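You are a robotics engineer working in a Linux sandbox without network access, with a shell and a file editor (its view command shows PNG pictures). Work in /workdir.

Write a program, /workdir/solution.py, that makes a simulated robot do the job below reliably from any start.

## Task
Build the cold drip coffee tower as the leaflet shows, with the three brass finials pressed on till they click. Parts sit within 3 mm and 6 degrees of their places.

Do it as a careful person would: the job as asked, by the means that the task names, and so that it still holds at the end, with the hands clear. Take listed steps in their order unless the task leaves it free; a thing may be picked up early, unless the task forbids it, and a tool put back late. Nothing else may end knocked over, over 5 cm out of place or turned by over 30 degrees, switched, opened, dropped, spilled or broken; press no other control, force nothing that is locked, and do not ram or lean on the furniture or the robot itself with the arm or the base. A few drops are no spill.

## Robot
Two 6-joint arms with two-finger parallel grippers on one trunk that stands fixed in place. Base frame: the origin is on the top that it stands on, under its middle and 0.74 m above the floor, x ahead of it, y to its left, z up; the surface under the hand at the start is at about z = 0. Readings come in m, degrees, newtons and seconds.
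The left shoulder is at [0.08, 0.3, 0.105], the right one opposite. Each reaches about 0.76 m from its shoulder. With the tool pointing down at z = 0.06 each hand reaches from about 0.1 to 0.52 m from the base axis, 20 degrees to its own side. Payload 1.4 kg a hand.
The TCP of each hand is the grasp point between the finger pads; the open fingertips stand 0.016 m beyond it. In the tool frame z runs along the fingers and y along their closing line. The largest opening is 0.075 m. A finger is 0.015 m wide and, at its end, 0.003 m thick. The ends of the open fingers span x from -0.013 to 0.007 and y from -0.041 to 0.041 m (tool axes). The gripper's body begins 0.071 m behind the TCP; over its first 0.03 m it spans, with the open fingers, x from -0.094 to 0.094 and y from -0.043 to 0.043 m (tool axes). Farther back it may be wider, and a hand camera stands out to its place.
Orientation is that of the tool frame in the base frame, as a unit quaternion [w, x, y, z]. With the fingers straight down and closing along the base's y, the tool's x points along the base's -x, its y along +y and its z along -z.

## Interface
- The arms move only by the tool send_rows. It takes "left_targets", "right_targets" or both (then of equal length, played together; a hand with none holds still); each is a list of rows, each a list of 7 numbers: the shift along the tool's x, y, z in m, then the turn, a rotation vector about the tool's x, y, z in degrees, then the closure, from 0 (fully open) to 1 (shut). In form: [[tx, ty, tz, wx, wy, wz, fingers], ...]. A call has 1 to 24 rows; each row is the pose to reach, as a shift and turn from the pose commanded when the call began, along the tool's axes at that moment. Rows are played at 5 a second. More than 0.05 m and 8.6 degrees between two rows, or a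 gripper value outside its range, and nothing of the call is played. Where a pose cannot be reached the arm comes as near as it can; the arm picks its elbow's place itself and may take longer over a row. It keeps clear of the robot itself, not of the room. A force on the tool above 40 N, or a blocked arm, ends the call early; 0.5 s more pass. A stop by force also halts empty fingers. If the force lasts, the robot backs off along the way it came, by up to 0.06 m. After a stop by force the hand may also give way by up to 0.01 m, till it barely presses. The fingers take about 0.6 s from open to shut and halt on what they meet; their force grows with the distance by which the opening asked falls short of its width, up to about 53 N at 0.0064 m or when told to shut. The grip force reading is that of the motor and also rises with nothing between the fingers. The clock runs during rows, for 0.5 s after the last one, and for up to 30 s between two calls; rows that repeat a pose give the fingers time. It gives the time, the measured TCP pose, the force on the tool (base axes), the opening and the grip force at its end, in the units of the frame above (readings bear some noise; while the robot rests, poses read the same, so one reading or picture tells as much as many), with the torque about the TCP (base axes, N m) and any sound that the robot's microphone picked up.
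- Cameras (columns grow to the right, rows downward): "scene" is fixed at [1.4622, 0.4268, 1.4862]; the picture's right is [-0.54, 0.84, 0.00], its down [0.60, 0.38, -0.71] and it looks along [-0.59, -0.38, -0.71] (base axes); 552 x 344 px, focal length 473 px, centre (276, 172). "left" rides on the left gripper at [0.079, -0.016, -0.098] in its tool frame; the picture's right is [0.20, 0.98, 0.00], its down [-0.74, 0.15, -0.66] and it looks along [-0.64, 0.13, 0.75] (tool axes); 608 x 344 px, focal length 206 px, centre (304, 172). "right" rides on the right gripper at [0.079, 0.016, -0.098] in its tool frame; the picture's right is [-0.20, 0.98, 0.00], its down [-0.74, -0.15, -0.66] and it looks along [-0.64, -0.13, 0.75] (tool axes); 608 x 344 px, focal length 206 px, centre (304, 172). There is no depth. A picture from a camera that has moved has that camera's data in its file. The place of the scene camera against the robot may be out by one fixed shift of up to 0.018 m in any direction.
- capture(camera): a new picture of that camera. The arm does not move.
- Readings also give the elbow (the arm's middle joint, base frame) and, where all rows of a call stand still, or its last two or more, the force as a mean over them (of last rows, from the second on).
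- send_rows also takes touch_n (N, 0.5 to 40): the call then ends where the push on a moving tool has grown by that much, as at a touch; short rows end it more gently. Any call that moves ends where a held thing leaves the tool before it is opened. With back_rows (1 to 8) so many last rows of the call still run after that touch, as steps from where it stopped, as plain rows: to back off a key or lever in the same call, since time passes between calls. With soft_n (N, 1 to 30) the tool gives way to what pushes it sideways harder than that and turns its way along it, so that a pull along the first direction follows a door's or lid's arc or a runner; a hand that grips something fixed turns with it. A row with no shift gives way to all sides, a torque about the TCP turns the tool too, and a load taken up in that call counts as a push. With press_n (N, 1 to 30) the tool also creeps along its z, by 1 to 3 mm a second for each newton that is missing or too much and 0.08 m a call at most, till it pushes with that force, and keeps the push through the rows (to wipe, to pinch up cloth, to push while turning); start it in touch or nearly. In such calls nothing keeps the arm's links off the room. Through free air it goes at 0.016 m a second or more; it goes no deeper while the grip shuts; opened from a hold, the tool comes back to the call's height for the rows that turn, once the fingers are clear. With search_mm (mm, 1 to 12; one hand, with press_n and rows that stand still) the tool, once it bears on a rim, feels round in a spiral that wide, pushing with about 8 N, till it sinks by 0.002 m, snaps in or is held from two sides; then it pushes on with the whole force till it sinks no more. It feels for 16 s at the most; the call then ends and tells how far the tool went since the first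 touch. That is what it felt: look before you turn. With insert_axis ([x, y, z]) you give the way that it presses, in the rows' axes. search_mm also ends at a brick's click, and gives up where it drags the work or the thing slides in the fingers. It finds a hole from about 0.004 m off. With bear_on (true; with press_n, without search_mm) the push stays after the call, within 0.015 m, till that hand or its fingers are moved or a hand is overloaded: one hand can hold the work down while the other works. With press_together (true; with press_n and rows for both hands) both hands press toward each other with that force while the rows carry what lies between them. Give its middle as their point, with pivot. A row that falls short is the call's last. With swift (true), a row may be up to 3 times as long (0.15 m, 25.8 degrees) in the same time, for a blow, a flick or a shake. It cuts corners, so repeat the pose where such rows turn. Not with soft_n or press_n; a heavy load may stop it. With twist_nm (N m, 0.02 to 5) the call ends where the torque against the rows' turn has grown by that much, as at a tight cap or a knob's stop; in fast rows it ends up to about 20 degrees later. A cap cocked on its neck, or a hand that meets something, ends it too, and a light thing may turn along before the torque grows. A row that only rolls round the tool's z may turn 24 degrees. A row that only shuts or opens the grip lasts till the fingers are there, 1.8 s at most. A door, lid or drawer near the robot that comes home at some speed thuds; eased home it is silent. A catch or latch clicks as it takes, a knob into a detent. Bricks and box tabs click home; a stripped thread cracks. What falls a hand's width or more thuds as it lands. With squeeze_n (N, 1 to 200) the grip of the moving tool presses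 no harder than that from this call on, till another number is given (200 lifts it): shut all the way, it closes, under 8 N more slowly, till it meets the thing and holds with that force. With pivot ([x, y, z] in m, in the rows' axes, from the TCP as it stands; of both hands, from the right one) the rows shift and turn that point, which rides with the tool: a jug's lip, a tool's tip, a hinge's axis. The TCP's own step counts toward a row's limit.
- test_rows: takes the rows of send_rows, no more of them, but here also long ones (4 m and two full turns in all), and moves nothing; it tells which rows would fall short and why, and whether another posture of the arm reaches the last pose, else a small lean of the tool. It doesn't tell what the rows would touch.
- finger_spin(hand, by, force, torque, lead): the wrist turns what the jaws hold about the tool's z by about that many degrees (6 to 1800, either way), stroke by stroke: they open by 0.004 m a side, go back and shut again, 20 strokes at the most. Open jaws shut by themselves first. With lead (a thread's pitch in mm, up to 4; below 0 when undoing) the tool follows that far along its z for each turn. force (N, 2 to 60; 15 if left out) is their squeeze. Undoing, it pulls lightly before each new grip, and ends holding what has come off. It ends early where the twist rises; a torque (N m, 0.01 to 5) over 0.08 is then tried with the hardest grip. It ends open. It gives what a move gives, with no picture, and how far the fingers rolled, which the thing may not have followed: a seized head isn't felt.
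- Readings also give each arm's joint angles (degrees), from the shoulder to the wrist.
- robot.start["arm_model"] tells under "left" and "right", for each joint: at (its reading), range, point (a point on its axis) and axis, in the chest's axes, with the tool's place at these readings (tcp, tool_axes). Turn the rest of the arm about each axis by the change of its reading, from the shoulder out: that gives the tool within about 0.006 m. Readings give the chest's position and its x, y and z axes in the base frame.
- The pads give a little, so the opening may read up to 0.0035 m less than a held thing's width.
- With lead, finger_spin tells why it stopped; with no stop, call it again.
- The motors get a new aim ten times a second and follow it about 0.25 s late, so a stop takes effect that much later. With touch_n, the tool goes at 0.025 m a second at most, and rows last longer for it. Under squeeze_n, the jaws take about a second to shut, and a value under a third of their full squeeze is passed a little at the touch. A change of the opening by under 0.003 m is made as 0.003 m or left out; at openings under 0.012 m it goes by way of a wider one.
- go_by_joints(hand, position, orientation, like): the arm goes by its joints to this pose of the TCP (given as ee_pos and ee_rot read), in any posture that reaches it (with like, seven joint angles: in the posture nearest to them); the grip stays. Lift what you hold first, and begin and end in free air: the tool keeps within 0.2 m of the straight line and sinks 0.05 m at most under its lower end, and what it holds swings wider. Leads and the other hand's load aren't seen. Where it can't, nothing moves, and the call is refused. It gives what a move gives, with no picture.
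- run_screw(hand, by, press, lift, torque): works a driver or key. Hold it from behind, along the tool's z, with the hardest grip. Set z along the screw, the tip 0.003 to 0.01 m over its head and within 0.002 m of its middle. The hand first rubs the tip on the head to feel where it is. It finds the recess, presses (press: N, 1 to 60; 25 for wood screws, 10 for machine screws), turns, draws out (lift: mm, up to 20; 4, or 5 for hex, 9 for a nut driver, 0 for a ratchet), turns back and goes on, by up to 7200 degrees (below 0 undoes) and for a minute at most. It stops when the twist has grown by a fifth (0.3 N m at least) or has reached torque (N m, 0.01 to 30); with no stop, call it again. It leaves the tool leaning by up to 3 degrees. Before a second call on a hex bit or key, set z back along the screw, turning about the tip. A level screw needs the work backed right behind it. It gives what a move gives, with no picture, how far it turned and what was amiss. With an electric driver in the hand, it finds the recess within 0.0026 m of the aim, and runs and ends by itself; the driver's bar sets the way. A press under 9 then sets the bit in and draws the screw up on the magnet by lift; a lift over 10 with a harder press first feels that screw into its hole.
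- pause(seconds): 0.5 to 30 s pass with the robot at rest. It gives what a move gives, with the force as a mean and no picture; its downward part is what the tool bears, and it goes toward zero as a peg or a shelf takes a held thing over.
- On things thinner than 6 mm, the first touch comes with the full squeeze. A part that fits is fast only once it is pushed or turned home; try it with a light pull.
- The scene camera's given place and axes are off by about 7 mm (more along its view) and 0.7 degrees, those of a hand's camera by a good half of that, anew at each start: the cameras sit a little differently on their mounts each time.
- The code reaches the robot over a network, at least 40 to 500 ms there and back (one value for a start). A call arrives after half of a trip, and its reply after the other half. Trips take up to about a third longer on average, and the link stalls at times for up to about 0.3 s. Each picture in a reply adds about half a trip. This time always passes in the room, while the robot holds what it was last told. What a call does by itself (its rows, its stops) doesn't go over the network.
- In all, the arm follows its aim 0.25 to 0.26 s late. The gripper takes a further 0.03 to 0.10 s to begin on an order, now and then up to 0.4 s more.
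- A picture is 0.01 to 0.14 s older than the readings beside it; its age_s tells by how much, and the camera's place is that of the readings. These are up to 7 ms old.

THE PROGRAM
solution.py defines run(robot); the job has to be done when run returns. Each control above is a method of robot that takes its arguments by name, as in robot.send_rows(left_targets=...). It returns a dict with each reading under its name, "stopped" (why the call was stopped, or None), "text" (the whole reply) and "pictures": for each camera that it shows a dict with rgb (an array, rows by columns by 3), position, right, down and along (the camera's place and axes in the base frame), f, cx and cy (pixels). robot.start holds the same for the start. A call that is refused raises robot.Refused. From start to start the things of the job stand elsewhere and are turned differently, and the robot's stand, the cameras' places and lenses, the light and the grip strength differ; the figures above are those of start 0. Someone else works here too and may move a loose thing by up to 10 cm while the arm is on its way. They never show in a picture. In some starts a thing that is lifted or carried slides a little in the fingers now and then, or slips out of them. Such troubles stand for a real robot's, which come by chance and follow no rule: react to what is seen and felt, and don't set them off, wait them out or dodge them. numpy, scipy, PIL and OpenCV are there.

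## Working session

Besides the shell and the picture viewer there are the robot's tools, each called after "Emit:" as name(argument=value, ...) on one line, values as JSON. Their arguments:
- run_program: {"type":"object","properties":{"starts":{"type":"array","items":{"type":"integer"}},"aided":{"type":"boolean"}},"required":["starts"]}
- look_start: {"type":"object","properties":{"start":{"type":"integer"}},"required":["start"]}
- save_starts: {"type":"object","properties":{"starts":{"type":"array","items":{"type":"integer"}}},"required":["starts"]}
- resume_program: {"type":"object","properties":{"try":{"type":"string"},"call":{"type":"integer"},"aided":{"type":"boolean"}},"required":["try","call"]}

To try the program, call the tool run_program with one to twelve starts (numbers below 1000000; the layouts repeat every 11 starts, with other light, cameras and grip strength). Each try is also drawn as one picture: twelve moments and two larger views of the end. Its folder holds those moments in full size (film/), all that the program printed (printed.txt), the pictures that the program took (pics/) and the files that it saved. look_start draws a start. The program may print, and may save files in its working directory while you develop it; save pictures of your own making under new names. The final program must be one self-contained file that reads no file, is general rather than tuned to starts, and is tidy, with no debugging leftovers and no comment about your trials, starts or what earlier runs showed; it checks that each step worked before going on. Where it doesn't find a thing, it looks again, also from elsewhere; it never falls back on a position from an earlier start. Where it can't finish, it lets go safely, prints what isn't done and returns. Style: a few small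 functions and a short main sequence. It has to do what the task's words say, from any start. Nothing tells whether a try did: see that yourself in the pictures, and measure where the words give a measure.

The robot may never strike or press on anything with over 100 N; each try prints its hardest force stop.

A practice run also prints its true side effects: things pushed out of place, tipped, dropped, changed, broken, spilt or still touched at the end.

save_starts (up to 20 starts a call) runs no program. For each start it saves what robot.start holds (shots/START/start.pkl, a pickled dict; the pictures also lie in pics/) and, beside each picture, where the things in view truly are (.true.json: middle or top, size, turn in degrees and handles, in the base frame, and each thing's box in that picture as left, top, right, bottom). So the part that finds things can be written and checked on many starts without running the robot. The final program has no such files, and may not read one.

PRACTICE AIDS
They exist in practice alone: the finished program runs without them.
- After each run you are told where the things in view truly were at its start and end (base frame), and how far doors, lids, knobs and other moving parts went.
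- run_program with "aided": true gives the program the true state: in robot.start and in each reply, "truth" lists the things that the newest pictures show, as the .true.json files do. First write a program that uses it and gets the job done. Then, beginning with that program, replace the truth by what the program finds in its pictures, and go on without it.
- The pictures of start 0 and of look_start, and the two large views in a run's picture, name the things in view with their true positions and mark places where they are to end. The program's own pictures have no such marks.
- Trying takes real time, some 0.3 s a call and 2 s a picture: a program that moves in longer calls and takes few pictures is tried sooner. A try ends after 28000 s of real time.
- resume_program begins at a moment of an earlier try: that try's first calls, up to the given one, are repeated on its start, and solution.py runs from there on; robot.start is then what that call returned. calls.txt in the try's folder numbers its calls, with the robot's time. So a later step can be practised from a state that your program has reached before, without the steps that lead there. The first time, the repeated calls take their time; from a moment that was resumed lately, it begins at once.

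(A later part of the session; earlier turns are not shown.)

View /workdir/v/a.png

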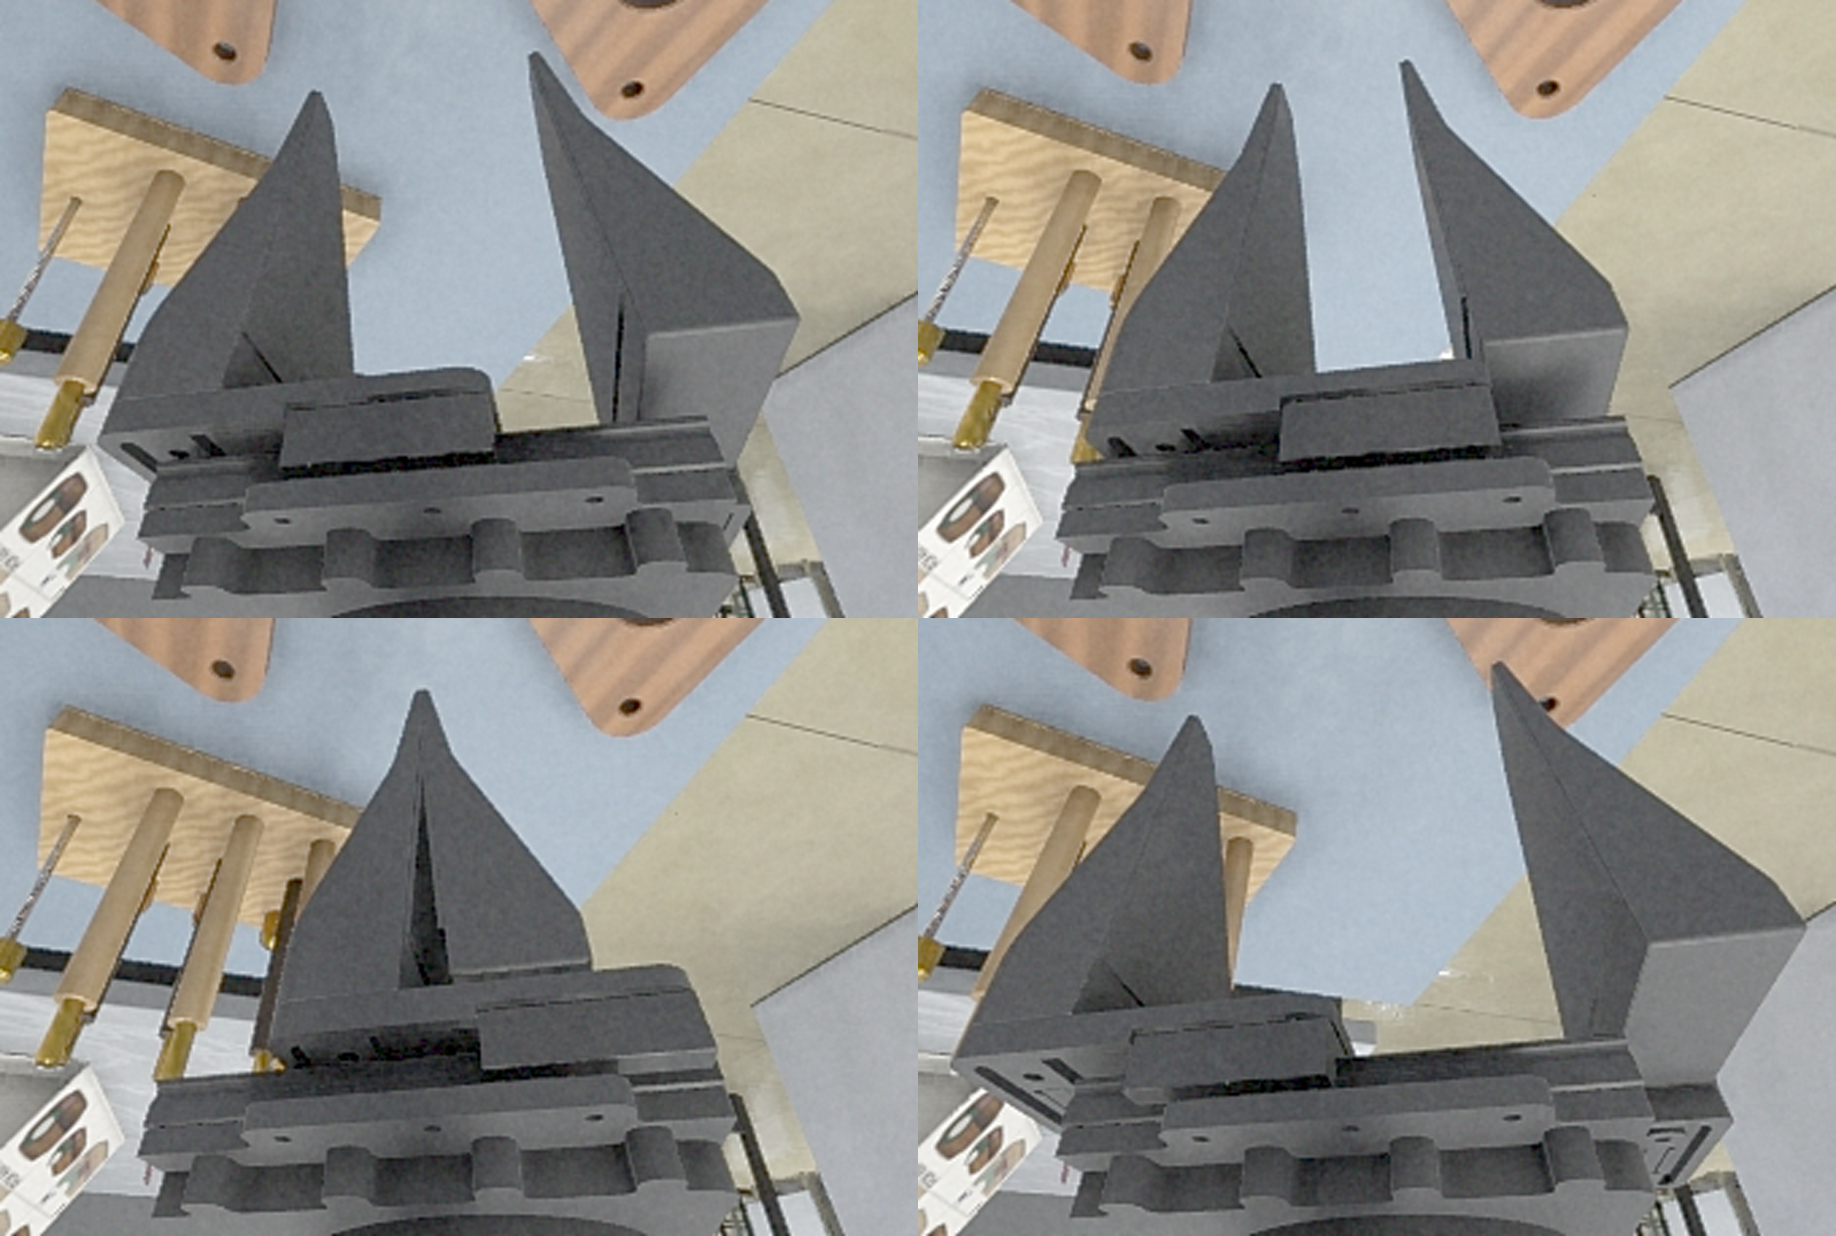

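```bash
cd /workdir && ls -la . dev runs v | head -100 && cat dev/base0.py
```

```text
.:
total 40
drwxr-xr-x  8 agent agent 4096 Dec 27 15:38 .
drwxr-xr-x 22 root  root  4096 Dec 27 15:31 ..
drwxr-xr-x  2 agent agent 4096 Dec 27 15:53 dev
drwxr-xr-x  2 agent agent 4096 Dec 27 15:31 pics
drwxr-xr-x  8 agent agent 4096 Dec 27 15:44 runs
drwxr-xr-x 13 agent agent 4096 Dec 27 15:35 shots
-rw-r--r--  1 agent agent 6174 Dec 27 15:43 solution.py
drwxr-xr-x  3 agent agent 4096 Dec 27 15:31 start0
drwxr-xr-x  2 agent agent 4096 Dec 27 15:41 v

dev:
total 76
drwxr-xr-x 2 agent agent 4096 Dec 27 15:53 .
drwxr-xr-x 8 agent agent 4096 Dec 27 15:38 ..
-rw-r--r-- 1 agent agent  563 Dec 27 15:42 a1.py
-rw-r--r-- 1 agent agent 2466 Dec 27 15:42 a2.py
-rw-r--r-- 1 agent agent 1451 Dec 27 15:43 a3.py
-rw-r--r-- 1 agent agent 2771 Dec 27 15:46 a4.py
-rw-r--r-- 1 agent agent  378 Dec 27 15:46 a5.py
-rw-r--r-- 1 agent agent 1412 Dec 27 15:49 a6.py
-rw-r--r-- 1 agent agent 1177 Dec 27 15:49 a7.py
-rw-r--r-- 1 agent agent 1767 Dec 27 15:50 a8.py
-rw-r--r-- 1 agent agent  556 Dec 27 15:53 a9.py
-rw-r--r-- 1 agent agent 4791 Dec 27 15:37 base0.py
-rw-r--r-- 1 agent agent  615 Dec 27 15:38 e1.py
-rw-r--r-- 1 agent agent 1830 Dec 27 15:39 e2.py
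-rw-r--r-- 1 agent agent 1383 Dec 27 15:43 e3.py
-rw-r--r-- 1 agent agent  903 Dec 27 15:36 kin.py
-rw-r--r-- 1 agent agent  810 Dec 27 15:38 mont.py
-rw-r--r-- 1 agent agent 3468 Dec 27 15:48 vis0.py

runs:
total 32
drwxr-xr-x 8 agent agent 4096 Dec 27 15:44 .
drwxr-xr-x 8 agent agent 4096 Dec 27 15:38 ..
drwxr-xr-x 3 agent agent 4096 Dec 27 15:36 002_start4
drwxr-xr-x 4 agent agent 4096 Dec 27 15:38 003_start3
drwxr-xr-x 4 agent agent 4096 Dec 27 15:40 004_start0
drwxr-xr-x 4 agent agent 4096 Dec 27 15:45 005_start0
drwxr-xr-x 4 agent agent 4096 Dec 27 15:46 005_start4
drwxr-xr-x 4 agent agent 4096 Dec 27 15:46 005_start8

v:
total 7976
drwxr-xr-x 2 agent agent    4096 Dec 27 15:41 .
drwxr-xr-x 8 agent agent    4096 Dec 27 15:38 ..
-rw-r--r-- 1 agent agent 2670457 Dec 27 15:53 a.png
-rw-r--r-- 1 agent agent 1572268 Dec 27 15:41 b.png
-rw-r--r-- 1 agent agent 3911859 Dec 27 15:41 c.png
import numpy as np, pickle, time
from scipy.spatial.transform import Rotation as Rot
np.set_printoptions(precision=4, suppress=True, linewidth=200)
LIM = np.array([[-148, 173], [-88, 118], [2, 175], [-88, 88], [2, 178], [-118, 118]], float)
def rx(a): return Rot.from_euler('x', a, degrees=True).as_matrix()
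def ry(a): return Rot.from_euler('y', a, degrees=True).as_matrix()
def rz(a): return Rot.from_euler('z', a, degrees=True).as_matrix()
SIDE = {'right': 1, 'left': -1}
def fk(hand, q, links=False):
    s = SIDE[hand]
    R = rz(s*q[0]); p = np.array([0.06, -0.3*s, 0.105]) + R@[0.02, 0, 0]; L=[p]
    R = R@ry(q[1]); p = p + R@[0, 0, 0.264]; L.append(p)
    R = R@ry(q[2]); p = p + R@[-0.06, 0, 0.245]; L.append(p)
    R = R@ry(q[3]); p = p + R@[0, 0, 0.074]; L.append(p)
    R = R@rx(s*q[4])@ry(q[5])@rx(-90*s); p = p + R@[0.044, 0, 0.1664]
    return (p, R, L) if links else (p, R)
def ik(hand, p, R):
    s = SIDE[hand]
    w = np.asarray(p) - R@[0.044, 0, 0.1664] - [0.06, -0.3*s, 0.105]
    best=None
    for flip in (0,180):
        a = (np.degrees(np.arctan2(w[1], w[0]))+flip+180)%360-180
        M = rz(-a)@R@rx(90*s)
        q5 = np.degrees(np.arccos(np.clip(M[1, 1], -1, 1)))
        th = np.degrees(np.arctan2(s*M[0, 1], s*M[2, 1]))
        if th < -90: th += 360
        q6 = np.degrees(np.arctan2(s*M[1, 0], -s*M[1, 2]))
        j = rz(-a)@w - [0.02, 0, 0] - ry(th)@[0, 0, 0.074]
        l1, l2 = 0.264, np.hypot(0.06, 0.245)
        c = (j@j - l1*l1 - l2*l2)/(2*l1*l2)
        if abs(c) > 1: continue
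        e = np.arccos(c)
        q2 = np.degrees(np.arctan2(j[0], j[2]) - np.arctan2(l2*np.sin(e), l1 + l2*np.cos(e)))
        q3 = np.degrees(e + np.arctan2(0.06, 0.245))
        q = np.array([s*a, q2, q3, th - q2 - q3, q5, q6])
        m = min((q-LIM[:,0]).min(), (LIM[:,1]-q).min(), np.degrees(e)-10)
        if best is None or m>best[1]: best=(q,m)
    return best if best else (None,-999)
def tool(yaw, tilt):
    """fingers tilted by tilt from straight down toward heading yaw; camera on the low side"""
    return rz(yaw)@ry(180 - tilt)
CAMP = {'right': np.array([0.079, 0.016, -0.098]), 'left': np.array([0.079, -0.016, -0.098])}
def _cam(s):
    r=np.array([-0.2*s,0.98,0]); a=np.array([-0.643,-0.131*s,0.754]); r/=np.linalg.norm(r); a-=r*(r@a); a/=np.linalg.norm(a)
    return np.stack([r,np.cross(a,r),a],1)
CAMR = {h:_cam(s) for h,s in SIDE.items()}
class Bot:
    def __init__(s, robot):
        s.robot = robot; s.r = robot.start; s.log=[('start',{},robot.start)]
        s.cmd = {h: s.pose(h) for h in SIDE}; s.grip = {h: 0.0 for h in SIDE}
    def call(s, name, **kw):
        t=time.time()
        r = getattr(s.robot, name)(**kw)
        s.log.append((name, kw, r, {h:s.cmd[h] for h in SIDE}))
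        if 'right_ee_pos' in r: s.r = r
        return r
    def pose(s, h):
        return np.array(s.r[h+'_ee_pos']), Rot.from_quat(s.r[h+'_ee_rot'], scalar_first=True).as_matrix()
    def q(s,h): return np.array(s.r[h+'_joint angles'])[[0,1,3,4,5,6]]
    def play(s, h, poses, grip=None, **kw):
        if grip is not None: s.grip[h]=grip
        for i in range(0, len(poses), 24):
            p0, R0 = s.cmd[h]
            rows = [[*map(float,R0.T@(p-p0)), *map(float,Rot.from_matrix(R0.T@R).as_rotvec(degrees=True)), s.grip[h]] for p, R in poses[i:i+24]]
            s.cmd[h] = poses[i:i+24][-1]
            r = s.call('send_rows', **{h+'_targets': rows}, **kw)
            if r['stopped']:
                print('STOP', r['stopped']); s.cmd[h]=s.pose(h); break
        return r
    def line(s, h, p, R=None, step=0.035, hold=0, **kw):
        p0, R0 = s.cmd[h]; R = R0 if R is None else R; p=np.asarray(p,float)
        w = Rot.from_matrix(R0.T@R).as_rotvec()
        n = int(max(1, np.ceil(np.linalg.norm(p-p0)/step), np.ceil(np.degrees(np.linalg.norm(w))/7)))
        return s.play(h, [(p0+(p-p0)*k/n, R0@Rot.from_rotvec(w*k/n).as_matrix()) for k in range(1, n+1)]+[(p,R)]*hold, **kw)
    def joints(s, h, p, R, **kw):
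        q0,_ = ik(h, *s.cmd[h]); q1,m = ik(h, p, R); assert m>0, (q1,m)
        for n in range(1,200):
            P=[fk(h,q0+(q1-q0)*k/n) for k in range(n+1)]
            if all(np.linalg.norm(a[0]-b[0])<0.045 and Rot.from_matrix(a[1].T@b[1]).magnitude()<np.radians(8) for a,b in zip(P,P[1:])): break
        return s.play(h,P[1:],**kw)
    def pic(s,c): return s.call('capture',camera=c)['pictures'][c]
    def save(s): pickle.dump(s.log,open('log.pkl','wb'))
def view(h, cam, at, rolls=range(-180,180,10)):
    cam=np.array(cam,float); a=np.array(at)-cam; a/=np.linalg.norm(a); r=np.cross(a,[0,0,1.]); r/=np.linalg.norm(r)
    out=[]
    for roll in rolls:
        R=np.stack([r,np.cross(a,r),a],1)@rz(roll)@CAMR[h].T; p=cam-R@CAMP[h]
        q,m=ik(h,p,R); out.append((m,roll,p,R,q))
    return sorted(out,key=lambda o:-o[0])
```

```bash
cd /workdir && cat dev/vis0.py dev/kin.py dev/mont.py dev/e3.py
```

```text
import sys; sys.path.insert(0,'/workdir/dev')
from base0 import *
import cv2
from scipy.optimize import least_squares
from scipy.ndimage import map_coordinates
def rv(w): return Rot.from_rotvec(w).as_matrix()
class Cam:
    def __init__(s,pic):
        s.rgb=pic['rgb']; s.p=np.array(pic['position'],float); R=np.stack([pic['right'],pic['down'],pic['along']],1); s.R=Rot.from_matrix(R).as_matrix()
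        s.f=pic['f']; s.c=np.array([pic['cx'],pic['cy']])-0.5
        s.img=cv2.GaussianBlur(s.rgb.astype(np.float32),(0,0),0.7)
        i=s.img; s.wood=(i[...,0]-i[...,2])/(i.sum(2)+30)
    def proj(s,P,p=None,R=None):
        X=(np.asarray(P)-(s.p if p is None else p))@(s.R if R is None else R)
        return s.c+s.f*X[...,:2]/np.maximum(X[...,2:],1e-3)
def samp(im,uv):
    if im.ndim==2: return map_coordinates(im,[uv[...,1],uv[...,0]],order=1,mode='nearest')
    return np.stack([samp(im[...,k],uv) for k in range(im.shape[2])],-1)
def outline(Rc,r,n=14):
    """points and outward normals on straight sides; apex toward +x"""
    P=[];N=[]
    for k in range(3):
        a=np.radians(120*k); b=np.radians(120*k+120); m=np.radians(120*k+60)
        nn=np.array([np.cos(m),np.sin(m)])
        for t in np.linspace(0.02,0.98,n):
            P.append(Rc*((1-t)*np.array([np.cos(a),np.sin(a)])+t*np.array([np.cos(b),np.sin(b)]))+r*nn); N.append(nn)
        for d in (-36,-12,12,36):
            e=a+np.radians(d); nn=np.array([np.cos(e),np.sin(e)])
            P.append(Rc*np.array([np.cos(a),np.sin(a)])+r*nn); N.append(nn)
    return np.array(P),np.array(N)
def caps(path,cam='right'):
    L=pickle.load(open(path+'/log.pkl','rb'))
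    out=[]; last={}
    for i,e in enumerate(L):
        last={**last,**e[2]}
        if e[0]=='capture' and cam in e[2]['pictures']: out.append((i,last))
    return out,L
def things(r):
    T=r['truth']; return T['things'] if isinstance(T,dict) else T
def edge(c,uv,nrm,k,chan,need=None):
    """offset along nrm of strongest falling edge"""
    s=np.arange(-k-1,k+1.01,0.5)
    pr=samp(chan,uv[:,None]+s[None,:,None]*nrm[:,None])
    g=pr[:,:-4]-pr[:,4:]; ss=s[2:-2]
    j=np.clip(g.argmax(1),1,g.shape[1]-2); n=np.arange(len(g))
    a,b,d=g[n,j-1],g[n,j],g[n,j+1]
    off=ss[j]+0.5*np.clip(0.5*(a-d)/np.minimum(a-2*b+d,-1e-9),-1,1)
    return off,b
def plate_sil(pose,Rc,r,h,cp):
    P,N=outline(Rc,r); R=rz(pose[2])
    P=np.c_[P,np.zeros(len(P))]@R.T+[pose[0],pose[1],0]; N=np.c_[N,np.zeros(len(N))]@R.T
    P[:,2]=np.where(((cp-P)*N).sum(1)>0,0,h)
    return P,N
def img_normal(c,P,N,p=None,R=None):
    T=np.cross([0,0,1.],N); uv=c.proj(P,p,R); t=c.proj(P+1e-4*T,p,R)-uv; n=np.c_[t[:,1],-t[:,0]]; n/=np.linalg.norm(n,axis=1)[:,None]+1e-12
    n*=np.sign((n*(c.proj(P+1e-4*N,p,R)-uv)).sum(1))[:,None]
    return uv,n
def measure_plate(c,pose,Rc,r,h,k):
    P,N=plate_sil(pose,Rc,r,h,c.p); uv,n=img_normal(c,P,N)
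    off,g=edge(c,uv,n,k,c.wood); e=uv+off[:,None]*n; e=e+fine(c,e,n)[:,None]*n
    ok=(e[:,0]>3)&(e[:,0]<604)&(e[:,1]>3)&(e[:,1]<340)&(g>0.08)&(samp(c.wood,e+3*n)<-0.05)&(samp(c.wood,e-2.5*n)>0.04)&((P-c.p)@c.R[:,2]>0.03)
    ins=samp(c.img,e-3*n); ok&=(ins[:,0]-ins[:,1])>0.45*(ins[:,0]-ins[:,2])
    return ok,e,n

def fine(c,uv,nrm):
    s=np.arange(-3,3.01,0.5)
    pr=samp(c.img,uv[:,None]+s[None,:,None]*nrm[:,None])
    d=pr[:,:2].mean(1)-pr[:,-2:].mean(1); pr=(pr*d[:,None]).sum(2)
    g=pr[:,:-2]-pr[:,2:]; ss=s[1:-1]
    g=np.maximum(g-0.4*g.max(1,keepdims=True),0)+1e-9
    return (g*ss).sum(1)/g.sum(1)
import numpy as np, pickle, json
from scipy.spatial.transform import Rotation as Rot
def load(i): return pickle.load(open(f'/workdir/shots/{i}/start.pkl','rb'))
def ray(p,u,v):
    d=np.array(p['along'])+(u-p['cx'])/p['f']*np.array(p['right'])+(v-p['cy'])/p['f']*np.array(p['down'])
    return d/np.linalg.norm(d)
def hit(p,u,v,z):
    d=ray(p,u,v); o=np.array(p['position']); return o+d*(z-o[2])/d[2]
JI=[0,1,3,4,5,6]
def zero_model(m):
    """axes/points at all-zero readings"""
    at=np.radians(np.array(m['at'])[JI]); P=np.array(m['point'])[JI]+[0,0,0.105]; A=np.array(m['axis'])[JI]
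    A=A/np.linalg.norm(A,axis=1)[:,None]
    p=np.array(m['tcp'])+[0,0,0.105]; R=np.array(m['tool_axes']).T
    for j in range(6):
        r=Rot.from_rotvec(-at[j]*A[j]).as_matrix()
        for k in range(j+1,6):
            P[k]=r@(P[k]-P[j])+P[j]; A[k]=r@A[k]
        p=r@(p-P[j])+P[j]; R=r@R
    return P,A,p,R
import cv2, numpy as np, sys
def mont(ims,cols=2,scale=1.0,out='/workdir/v/a.png',labels=None):
    ims=[cv2.imread(i) if isinstance(i,str) else np.ascontiguousarray(i[...,::-1]) for i in ims]
    ims=[cv2.resize(i,None,fx=scale,fy=scale,interpolation=cv2.INTER_CUBIC if scale>=1 else cv2.INTER_AREA) for i in ims]
    H=max(i.shape[0] for i in ims); W=max(i.shape[1] for i in ims)
    rows=(len(ims)+cols-1)//cols
    M=np.zeros((rows*H,cols*W,3),np.uint8)
    for k,i in enumerate(ims):
        if labels: cv2.putText(i,str(labels[k]),(3,14),0,0.5,(0,255,255),1)
        M[k//cols*H:k//cols*H+i.shape[0],k%cols*W:k%cols*W+i.shape[1]]=i
    cv2.imwrite(out,M)
if __name__=='__main__':
    import os
    mont(sys.argv[3:],int(sys.argv[1]),float(sys.argv[2]),labels=[os.path.basename(f) for f in sys.argv[3:]])
def head(p,h='right'): return np.degrees(np.arctan2(p[1]+0.3*SIDE[h],p[0]-0.06))
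def run(robot):
    b=Bot(robot); h='right'
    T={}
    for t in robot.start['truth']['things'] if isinstance(robot.start['truth'],dict) else robot.start['truth']:
        T.setdefault(t['name'],[]).append(np.array(t['centre']))
    PL=T['tower base']+T['tower shelf']
    b.line(h,[0.36,-0.3,0.22],tool(0,20))
    rng=np.random.default_rng(1)
    V=[]
    while len(V)<56:
        p=np.array([rng.uniform(0.15,0.5),rng.uniform(-0.6,0.0),rng.uniform(0.15,0.36)])
        if p[1]<-0.45 and p[2]<0.24: continue
        R=tool(head(p)+rng.uniform(-100,100),rng.uniform(-40,45))@rz(rng.uniform(-20,20))
        q,m=ik(h,p,R)
        if m<4: continue
        c=p+R@CAMP[h]; Rc=R@CAMR[h]
        if c[1]<-0.42 and c[2]<0.25 or c[2]<0.2: continue
        n=0
        for P in PL:
            X=(P-c)@Rc; u=X[:2]/X[2]*206
            n+= X[2]>0 and abs(u[0])<230 and -130<u[1]<(20 if abs(u[0])<150 else 100)
        if n>=2: V.append((p,R,q))
    while V:
        k=int(np.argmin([abs(v[2]-b.q(h)).max()+rng.uniform(0,15) for v in V])); p,R,q=V.pop(k)
        b.joints(h,p,R); b.pic(h)
        if len(V)%8==0:
            for d in ([0,0.01,0],[0,-0.01,0]):
                b.line(h,p+d); b.line(h,p); b.pic(h)
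    for g in (0.3,0.6,1.0,0.0):
        b.line(h,b.cmd[h][0],grip=g,hold=5); b.pic(h)
    b.save()
```

View /workdir/start0/pics/000_scene.png

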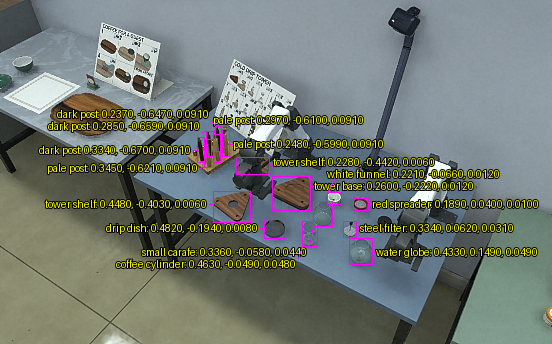

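```bash
cd /workdir && ls runs/003_start3 runs/003_start3/pics runs/004_start0/pics | head -120; cat shots/0/pics/000_scene.true.json | head -120; cat dev/e2.py
```

```text
runs/003_start3:
calls.txt
film
film.png
log.pkl
pics
printed.txt
solution.py

runs/003_start3/pics:
000_left.json
000_left.png
000_right.json
000_right.png
000_scene.json
000_scene.png
002_right.json
002_right.png
005_right.json
005_right.png
007_right.json
007_right.png
009_right.json
009_right.png
011_right.json
011_right.png
013_right.json
013_right.png
016_right.json
016_right.png
018_right.json
018_right.png

runs/004_start0/pics:
000_left.json
000_left.png
000_right.json
000_right.png
000_scene.json
000_scene.png
003_right.json
003_right.png
005_right.json
005_right.png
008_right.json
008_right.png
010_right.json
010_right.png
013_right.json
013_right.png
015_right.json
015_right.png
018_right.json
018_right.png
020_right.json
020_right.png
022_right.json
022_right.png
025_right.json
025_right.png
027_right.json
027_right.png
029_right.json
029_right.png
032_right.json
032_right.png
034_right.json
034_right.png
036_right.json
036_right.png
039_right.json
039_right.png
041_right.json
041_right.png
043_right.json
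043_right.png
045_right.json
045_right.png
048_right.json
048_right.png
050_right.json
050_right.png
052_right.json
052_right.png
054_right.json
054_right.png
057_right.json
057_right.png
059_right.json
059_right.png
061_right.json
061_right.png
063_right.json
063_right.png
065_right.json
065_right.png
068_right.json
068_right.png
070_right.json
070_right.png
072_right.json
072_right.png
074_right.json
074_right.png
077_right.json
077_right.png
079_right.json
079_right.png
081_right.json
081_right.png
083_right.json
083_right.png
086_right.json
086_right.png
088_right.json
088_right.png
{"time_s": 0.0, "things": [{"name": "tower base", "centre": [0.26, -0.222, 0.012], "size": [0.173, 0.157, 0.024], "yaw": 88.0, "tilt": 0, "foot_top_z": [0.0, 0.024], "box": [272, 176, 310, 210]}, {"name": "drip dish", "centre": [0.482, -0.194, 0.008], "size": [0.081, 0.081, 0.016], "yaw": 124.0, "tilt": 0, "foot_top_z": [0.0, 0.016], "box": [264, 219, 285, 238]}, {"name": "small carafe", "centre": [0.336, -0.058, 0.044], "size": [0.07, 0.07, 0.088], "yaw": 60.0, "tilt": 0, "foot_top_z": [0.0, 0.088], "box": [313, 201, 332, 226]}, {"name": "white funnel", "centre": [0.221, -0.066, 0.012], "size": [0.052, 0.052, 0.024], "yaw": 111.0, "tilt": 0, "foot_top_z": [0.0, 0.024], "box": [327, 192, 341, 204]}, {"name": "pale post", "centre": [0.345, -0.621, 0.091], "size": [0.018, 0.018, 0.165], "yaw": 77.0, "tilt": 0, "foot_top_z": [0.008, 0.173], "box": [204, 139, 211, 167]}, {"name": "dark post", "centre": [0.334, -0.67, 0.091], "size": [0.018, 0.018, 0.137], "yaw": 77.0, "tilt": 0, "foot_top_z": [0.022, 0.159], "box": [197, 137, 204, 162]}, {"name": "pale post", "centre": [0.297, -0.61, 0.091], "size": [0.018, 0.018, 0.165], "yaw": 77.0, "tilt": 0, "foot_top_z": [0.008, 0.173], "box": [213, 134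, 220, 162]}, {"name": "dark post", "centre": [0.285, -0.659, 0.091], "size": [0.018, 0.018, 0.137], "yaw": 77.0, "tilt": 0, "foot_top_z": [0.022, 0.159], "box": [206, 131, 213, 156]}, {"name": "pale post", "centre": [0.248, -0.599, 0.091], "size": [0.018, 0.018, 0.165], "yaw": 77.0, "tilt": 0, "foot_top_z": [0.008, 0.173], "box": [222, 129, 229, 156]}, {"name": "dark post", "centre": [0.237, -0.647, 0.091], "size": [0.018, 0.018, 0.137], "yaw": 77.0, "tilt": 0, "foot_top_z": [0.022, 0.159], "box": [215, 126, 221, 151]}, {"name": "tower shelf", "centre": [0.448, -0.403, 0.006], "size": [0.16, 0.144, 0.012], "yaw": 79.0, "tilt": 0, "foot_top_z": [0.0, 0.012], "box": [213, 191, 250, 222]}, {"name": "tower shelf", "centre": [0.228, -0.442, 0.006], "size": [0.16, 0.144, 0.012], "yaw": 87.0, "tilt": 0, "foot_top_z": [0.0, 0.012], "box": [236, 157, 269, 174]}, {"name": "coffee cylinder", "centre": [0.463, -0.049, 0.048], "size": [0.056, 0.056, 0.095], "yaw": 75.0, "tilt": 0, "foot_top_z": [0.0, 0.095], "box": [302, 221, 317, 246]}, {"name": "steel filter", "centre": [0.334, 0.062, 0.031], "size": [0.049, 0.049, 0.062], "yaw": 105.0, "tilt": 0, "foot_top_z": [0.0, 0.062], "box": [343, 221, 356, 237]}, {"name": "red spreader", "centre": [0.189, 0.04, 0.01], "size": [0.056, 0.056, 0.019], "yaw": 107.0, "tilt": 0, "foot_top_z": [0.0, 0.019], "box": [353, 198, 368, 210]}, {"name": "water globe", "centre": [0.433, 0.149, 0.049], "size": [0.083, 0.083, 0.098], "yaw": 73.0, "tilt": 0, "foot_top_z": [0.0, 0.098], "box": [349, 238, 372, 264]}]}def head(p,h='right'): return np.degrees(np.arctan2(p[1]+0.3*SIDE[h],p[0]-0.06))
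def run(robot):
    b=Bot(robot); h='right'
    T={}
    for t in robot.start['truth']['things'] if isinstance(robot.start['truth'],dict) else robot.start['truth']:
        T.setdefault(t['name'],[]).append(np.array(t['centre']))
    T['globe lid']=[np.array([0.22,0.16,0.01])]
    b.line(h,[0.38,-0.3,0.2],tool(0,15))
    def shot(p,yaw,tilt):
        R=tool(yaw,tilt); q,m=ik(h,p,R)
        if m<1: print('skip',p,yaw,tilt,m); return
        r=b.joints(h,np.array(p),R); b.pic(h)
    B=T['tower base'][0]
    for dz,tilt,dy in [(0.13,0,0),(0.08,0,0),(0.08,0,40),(0.08,0,-40),(0.13,-15,80),(0.13,-15,-80),(0.13,20,0)]:
        shot(B+[0.0,0,dz],head(B)+dy,tilt)
    for S in T['tower shelf']:
        for dz,tilt,dy in [(0.16,0,0),(0.07,0,0),(0.07,0,50),(0.16,0,-20)]:
            shot(S+[0.0,0,dz],head(S)+dy,tilt)
    shot(B+[0,0,0.2],0,10)
    for n,z,tilt in [('drip dish',0.05,0),('drip dish',0.08,30),('white funnel',0.15,0),('white funnel',0.05,0),('white funnel',0.15,0),('red spreader',0.15,0),('red spreader',0.04,0),('red spreader',0.05,30),('red spreader',0.15,0),('globe lid',0.14,25),('globe lid',0.04,25),('globe lid',0.17,25),('steel filter',0.17,20),('steel filter',0.09,20),('steel filter',0.17,20),('small carafe',0.13,0),('small carafe',0.12,30),('coffee cylinder',0.13,15),('coffee cylinder',0.13,35),('water globe',0.17,50),('water globe',0.13,50)]:
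        P=T[n][0]; shot([P[0],P[1],z],head(P),tilt)
    shot([0.25,-0.3,0.25],0,30)
    P=T['pale post'][1]
    for d,z,tilt,dy in [(0.0,0.23,15,0),(0.0,0.21,40,0),(0.05,0.16,40,0),(0.05,0.12,45,0),(0.05,0.10,40,-20),(0.05,0.22,40,0),(-0.09,0.22,10,0),(-0.11,0.2,10,70)]:
        a=np.radians(head(P)); shot([P[0]-d*np.cos(a),P[1]-d*np.sin(a),z],head(P)+dy,tilt)
    b.save()
```

View /workdir/v/b.png

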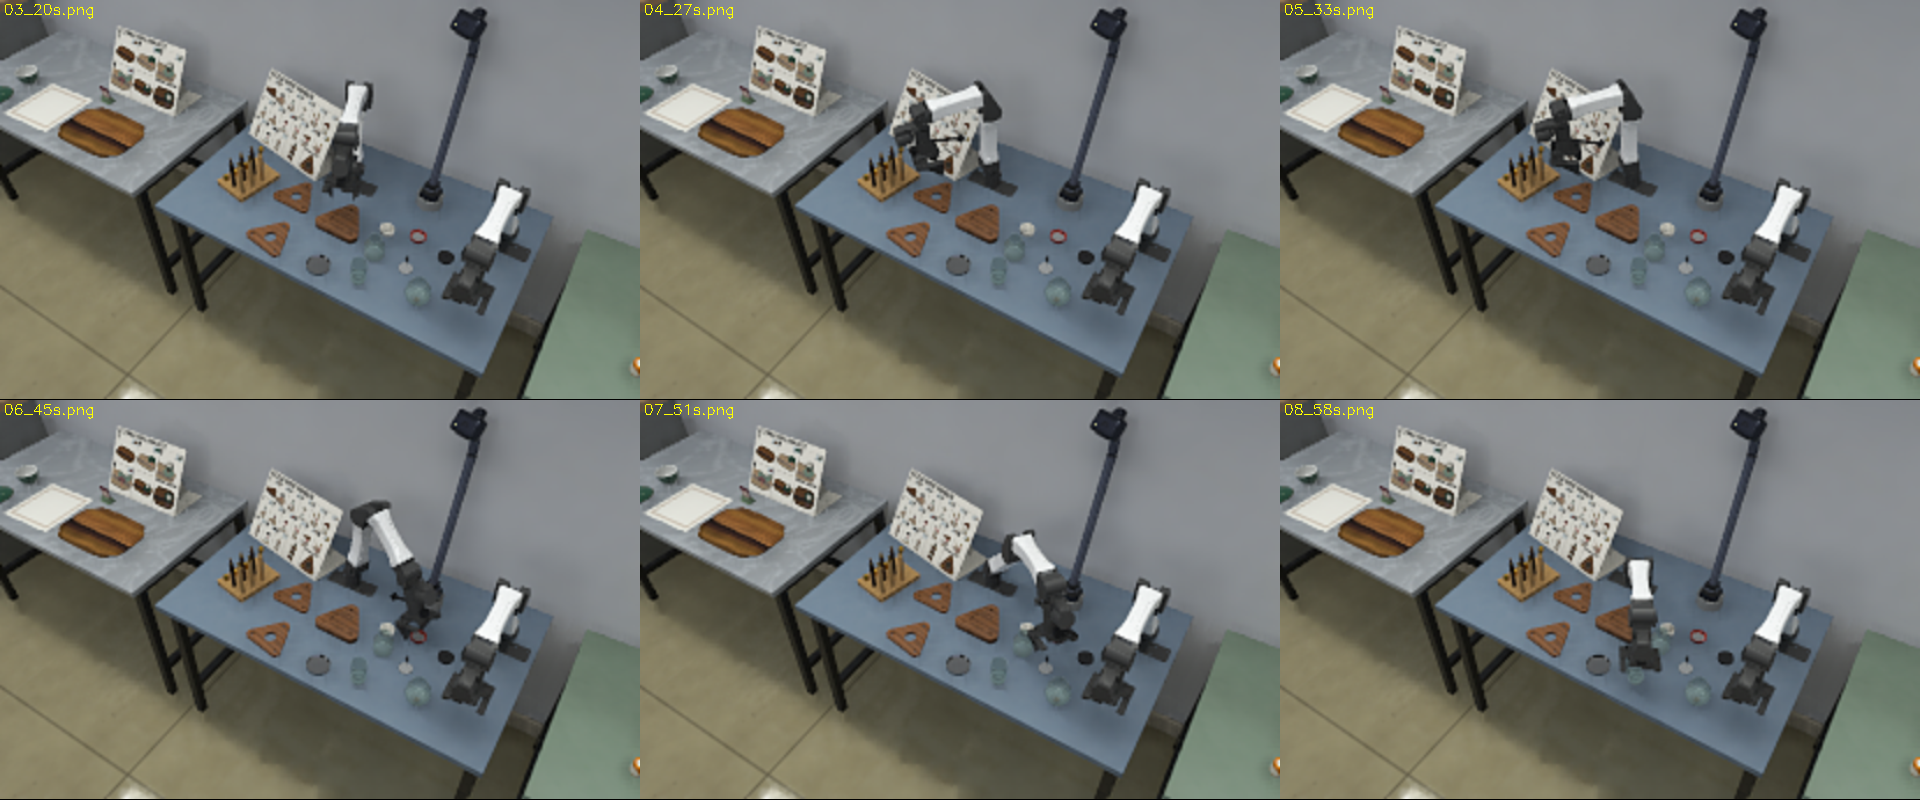

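```bash
cd /workdir && python3 dev/mont.py 2 1.6 runs/003_start3/pics/0{05,07,09,11,13,16}_right.png && cp v/a.png v/b.png && python3 dev/mont.py 3 1.1 runs/004_start0/pics/0{39,41,43,45,48,50,52,54,57,59,61,63,65,68,70}_right.png
```

```text
(no output)
```

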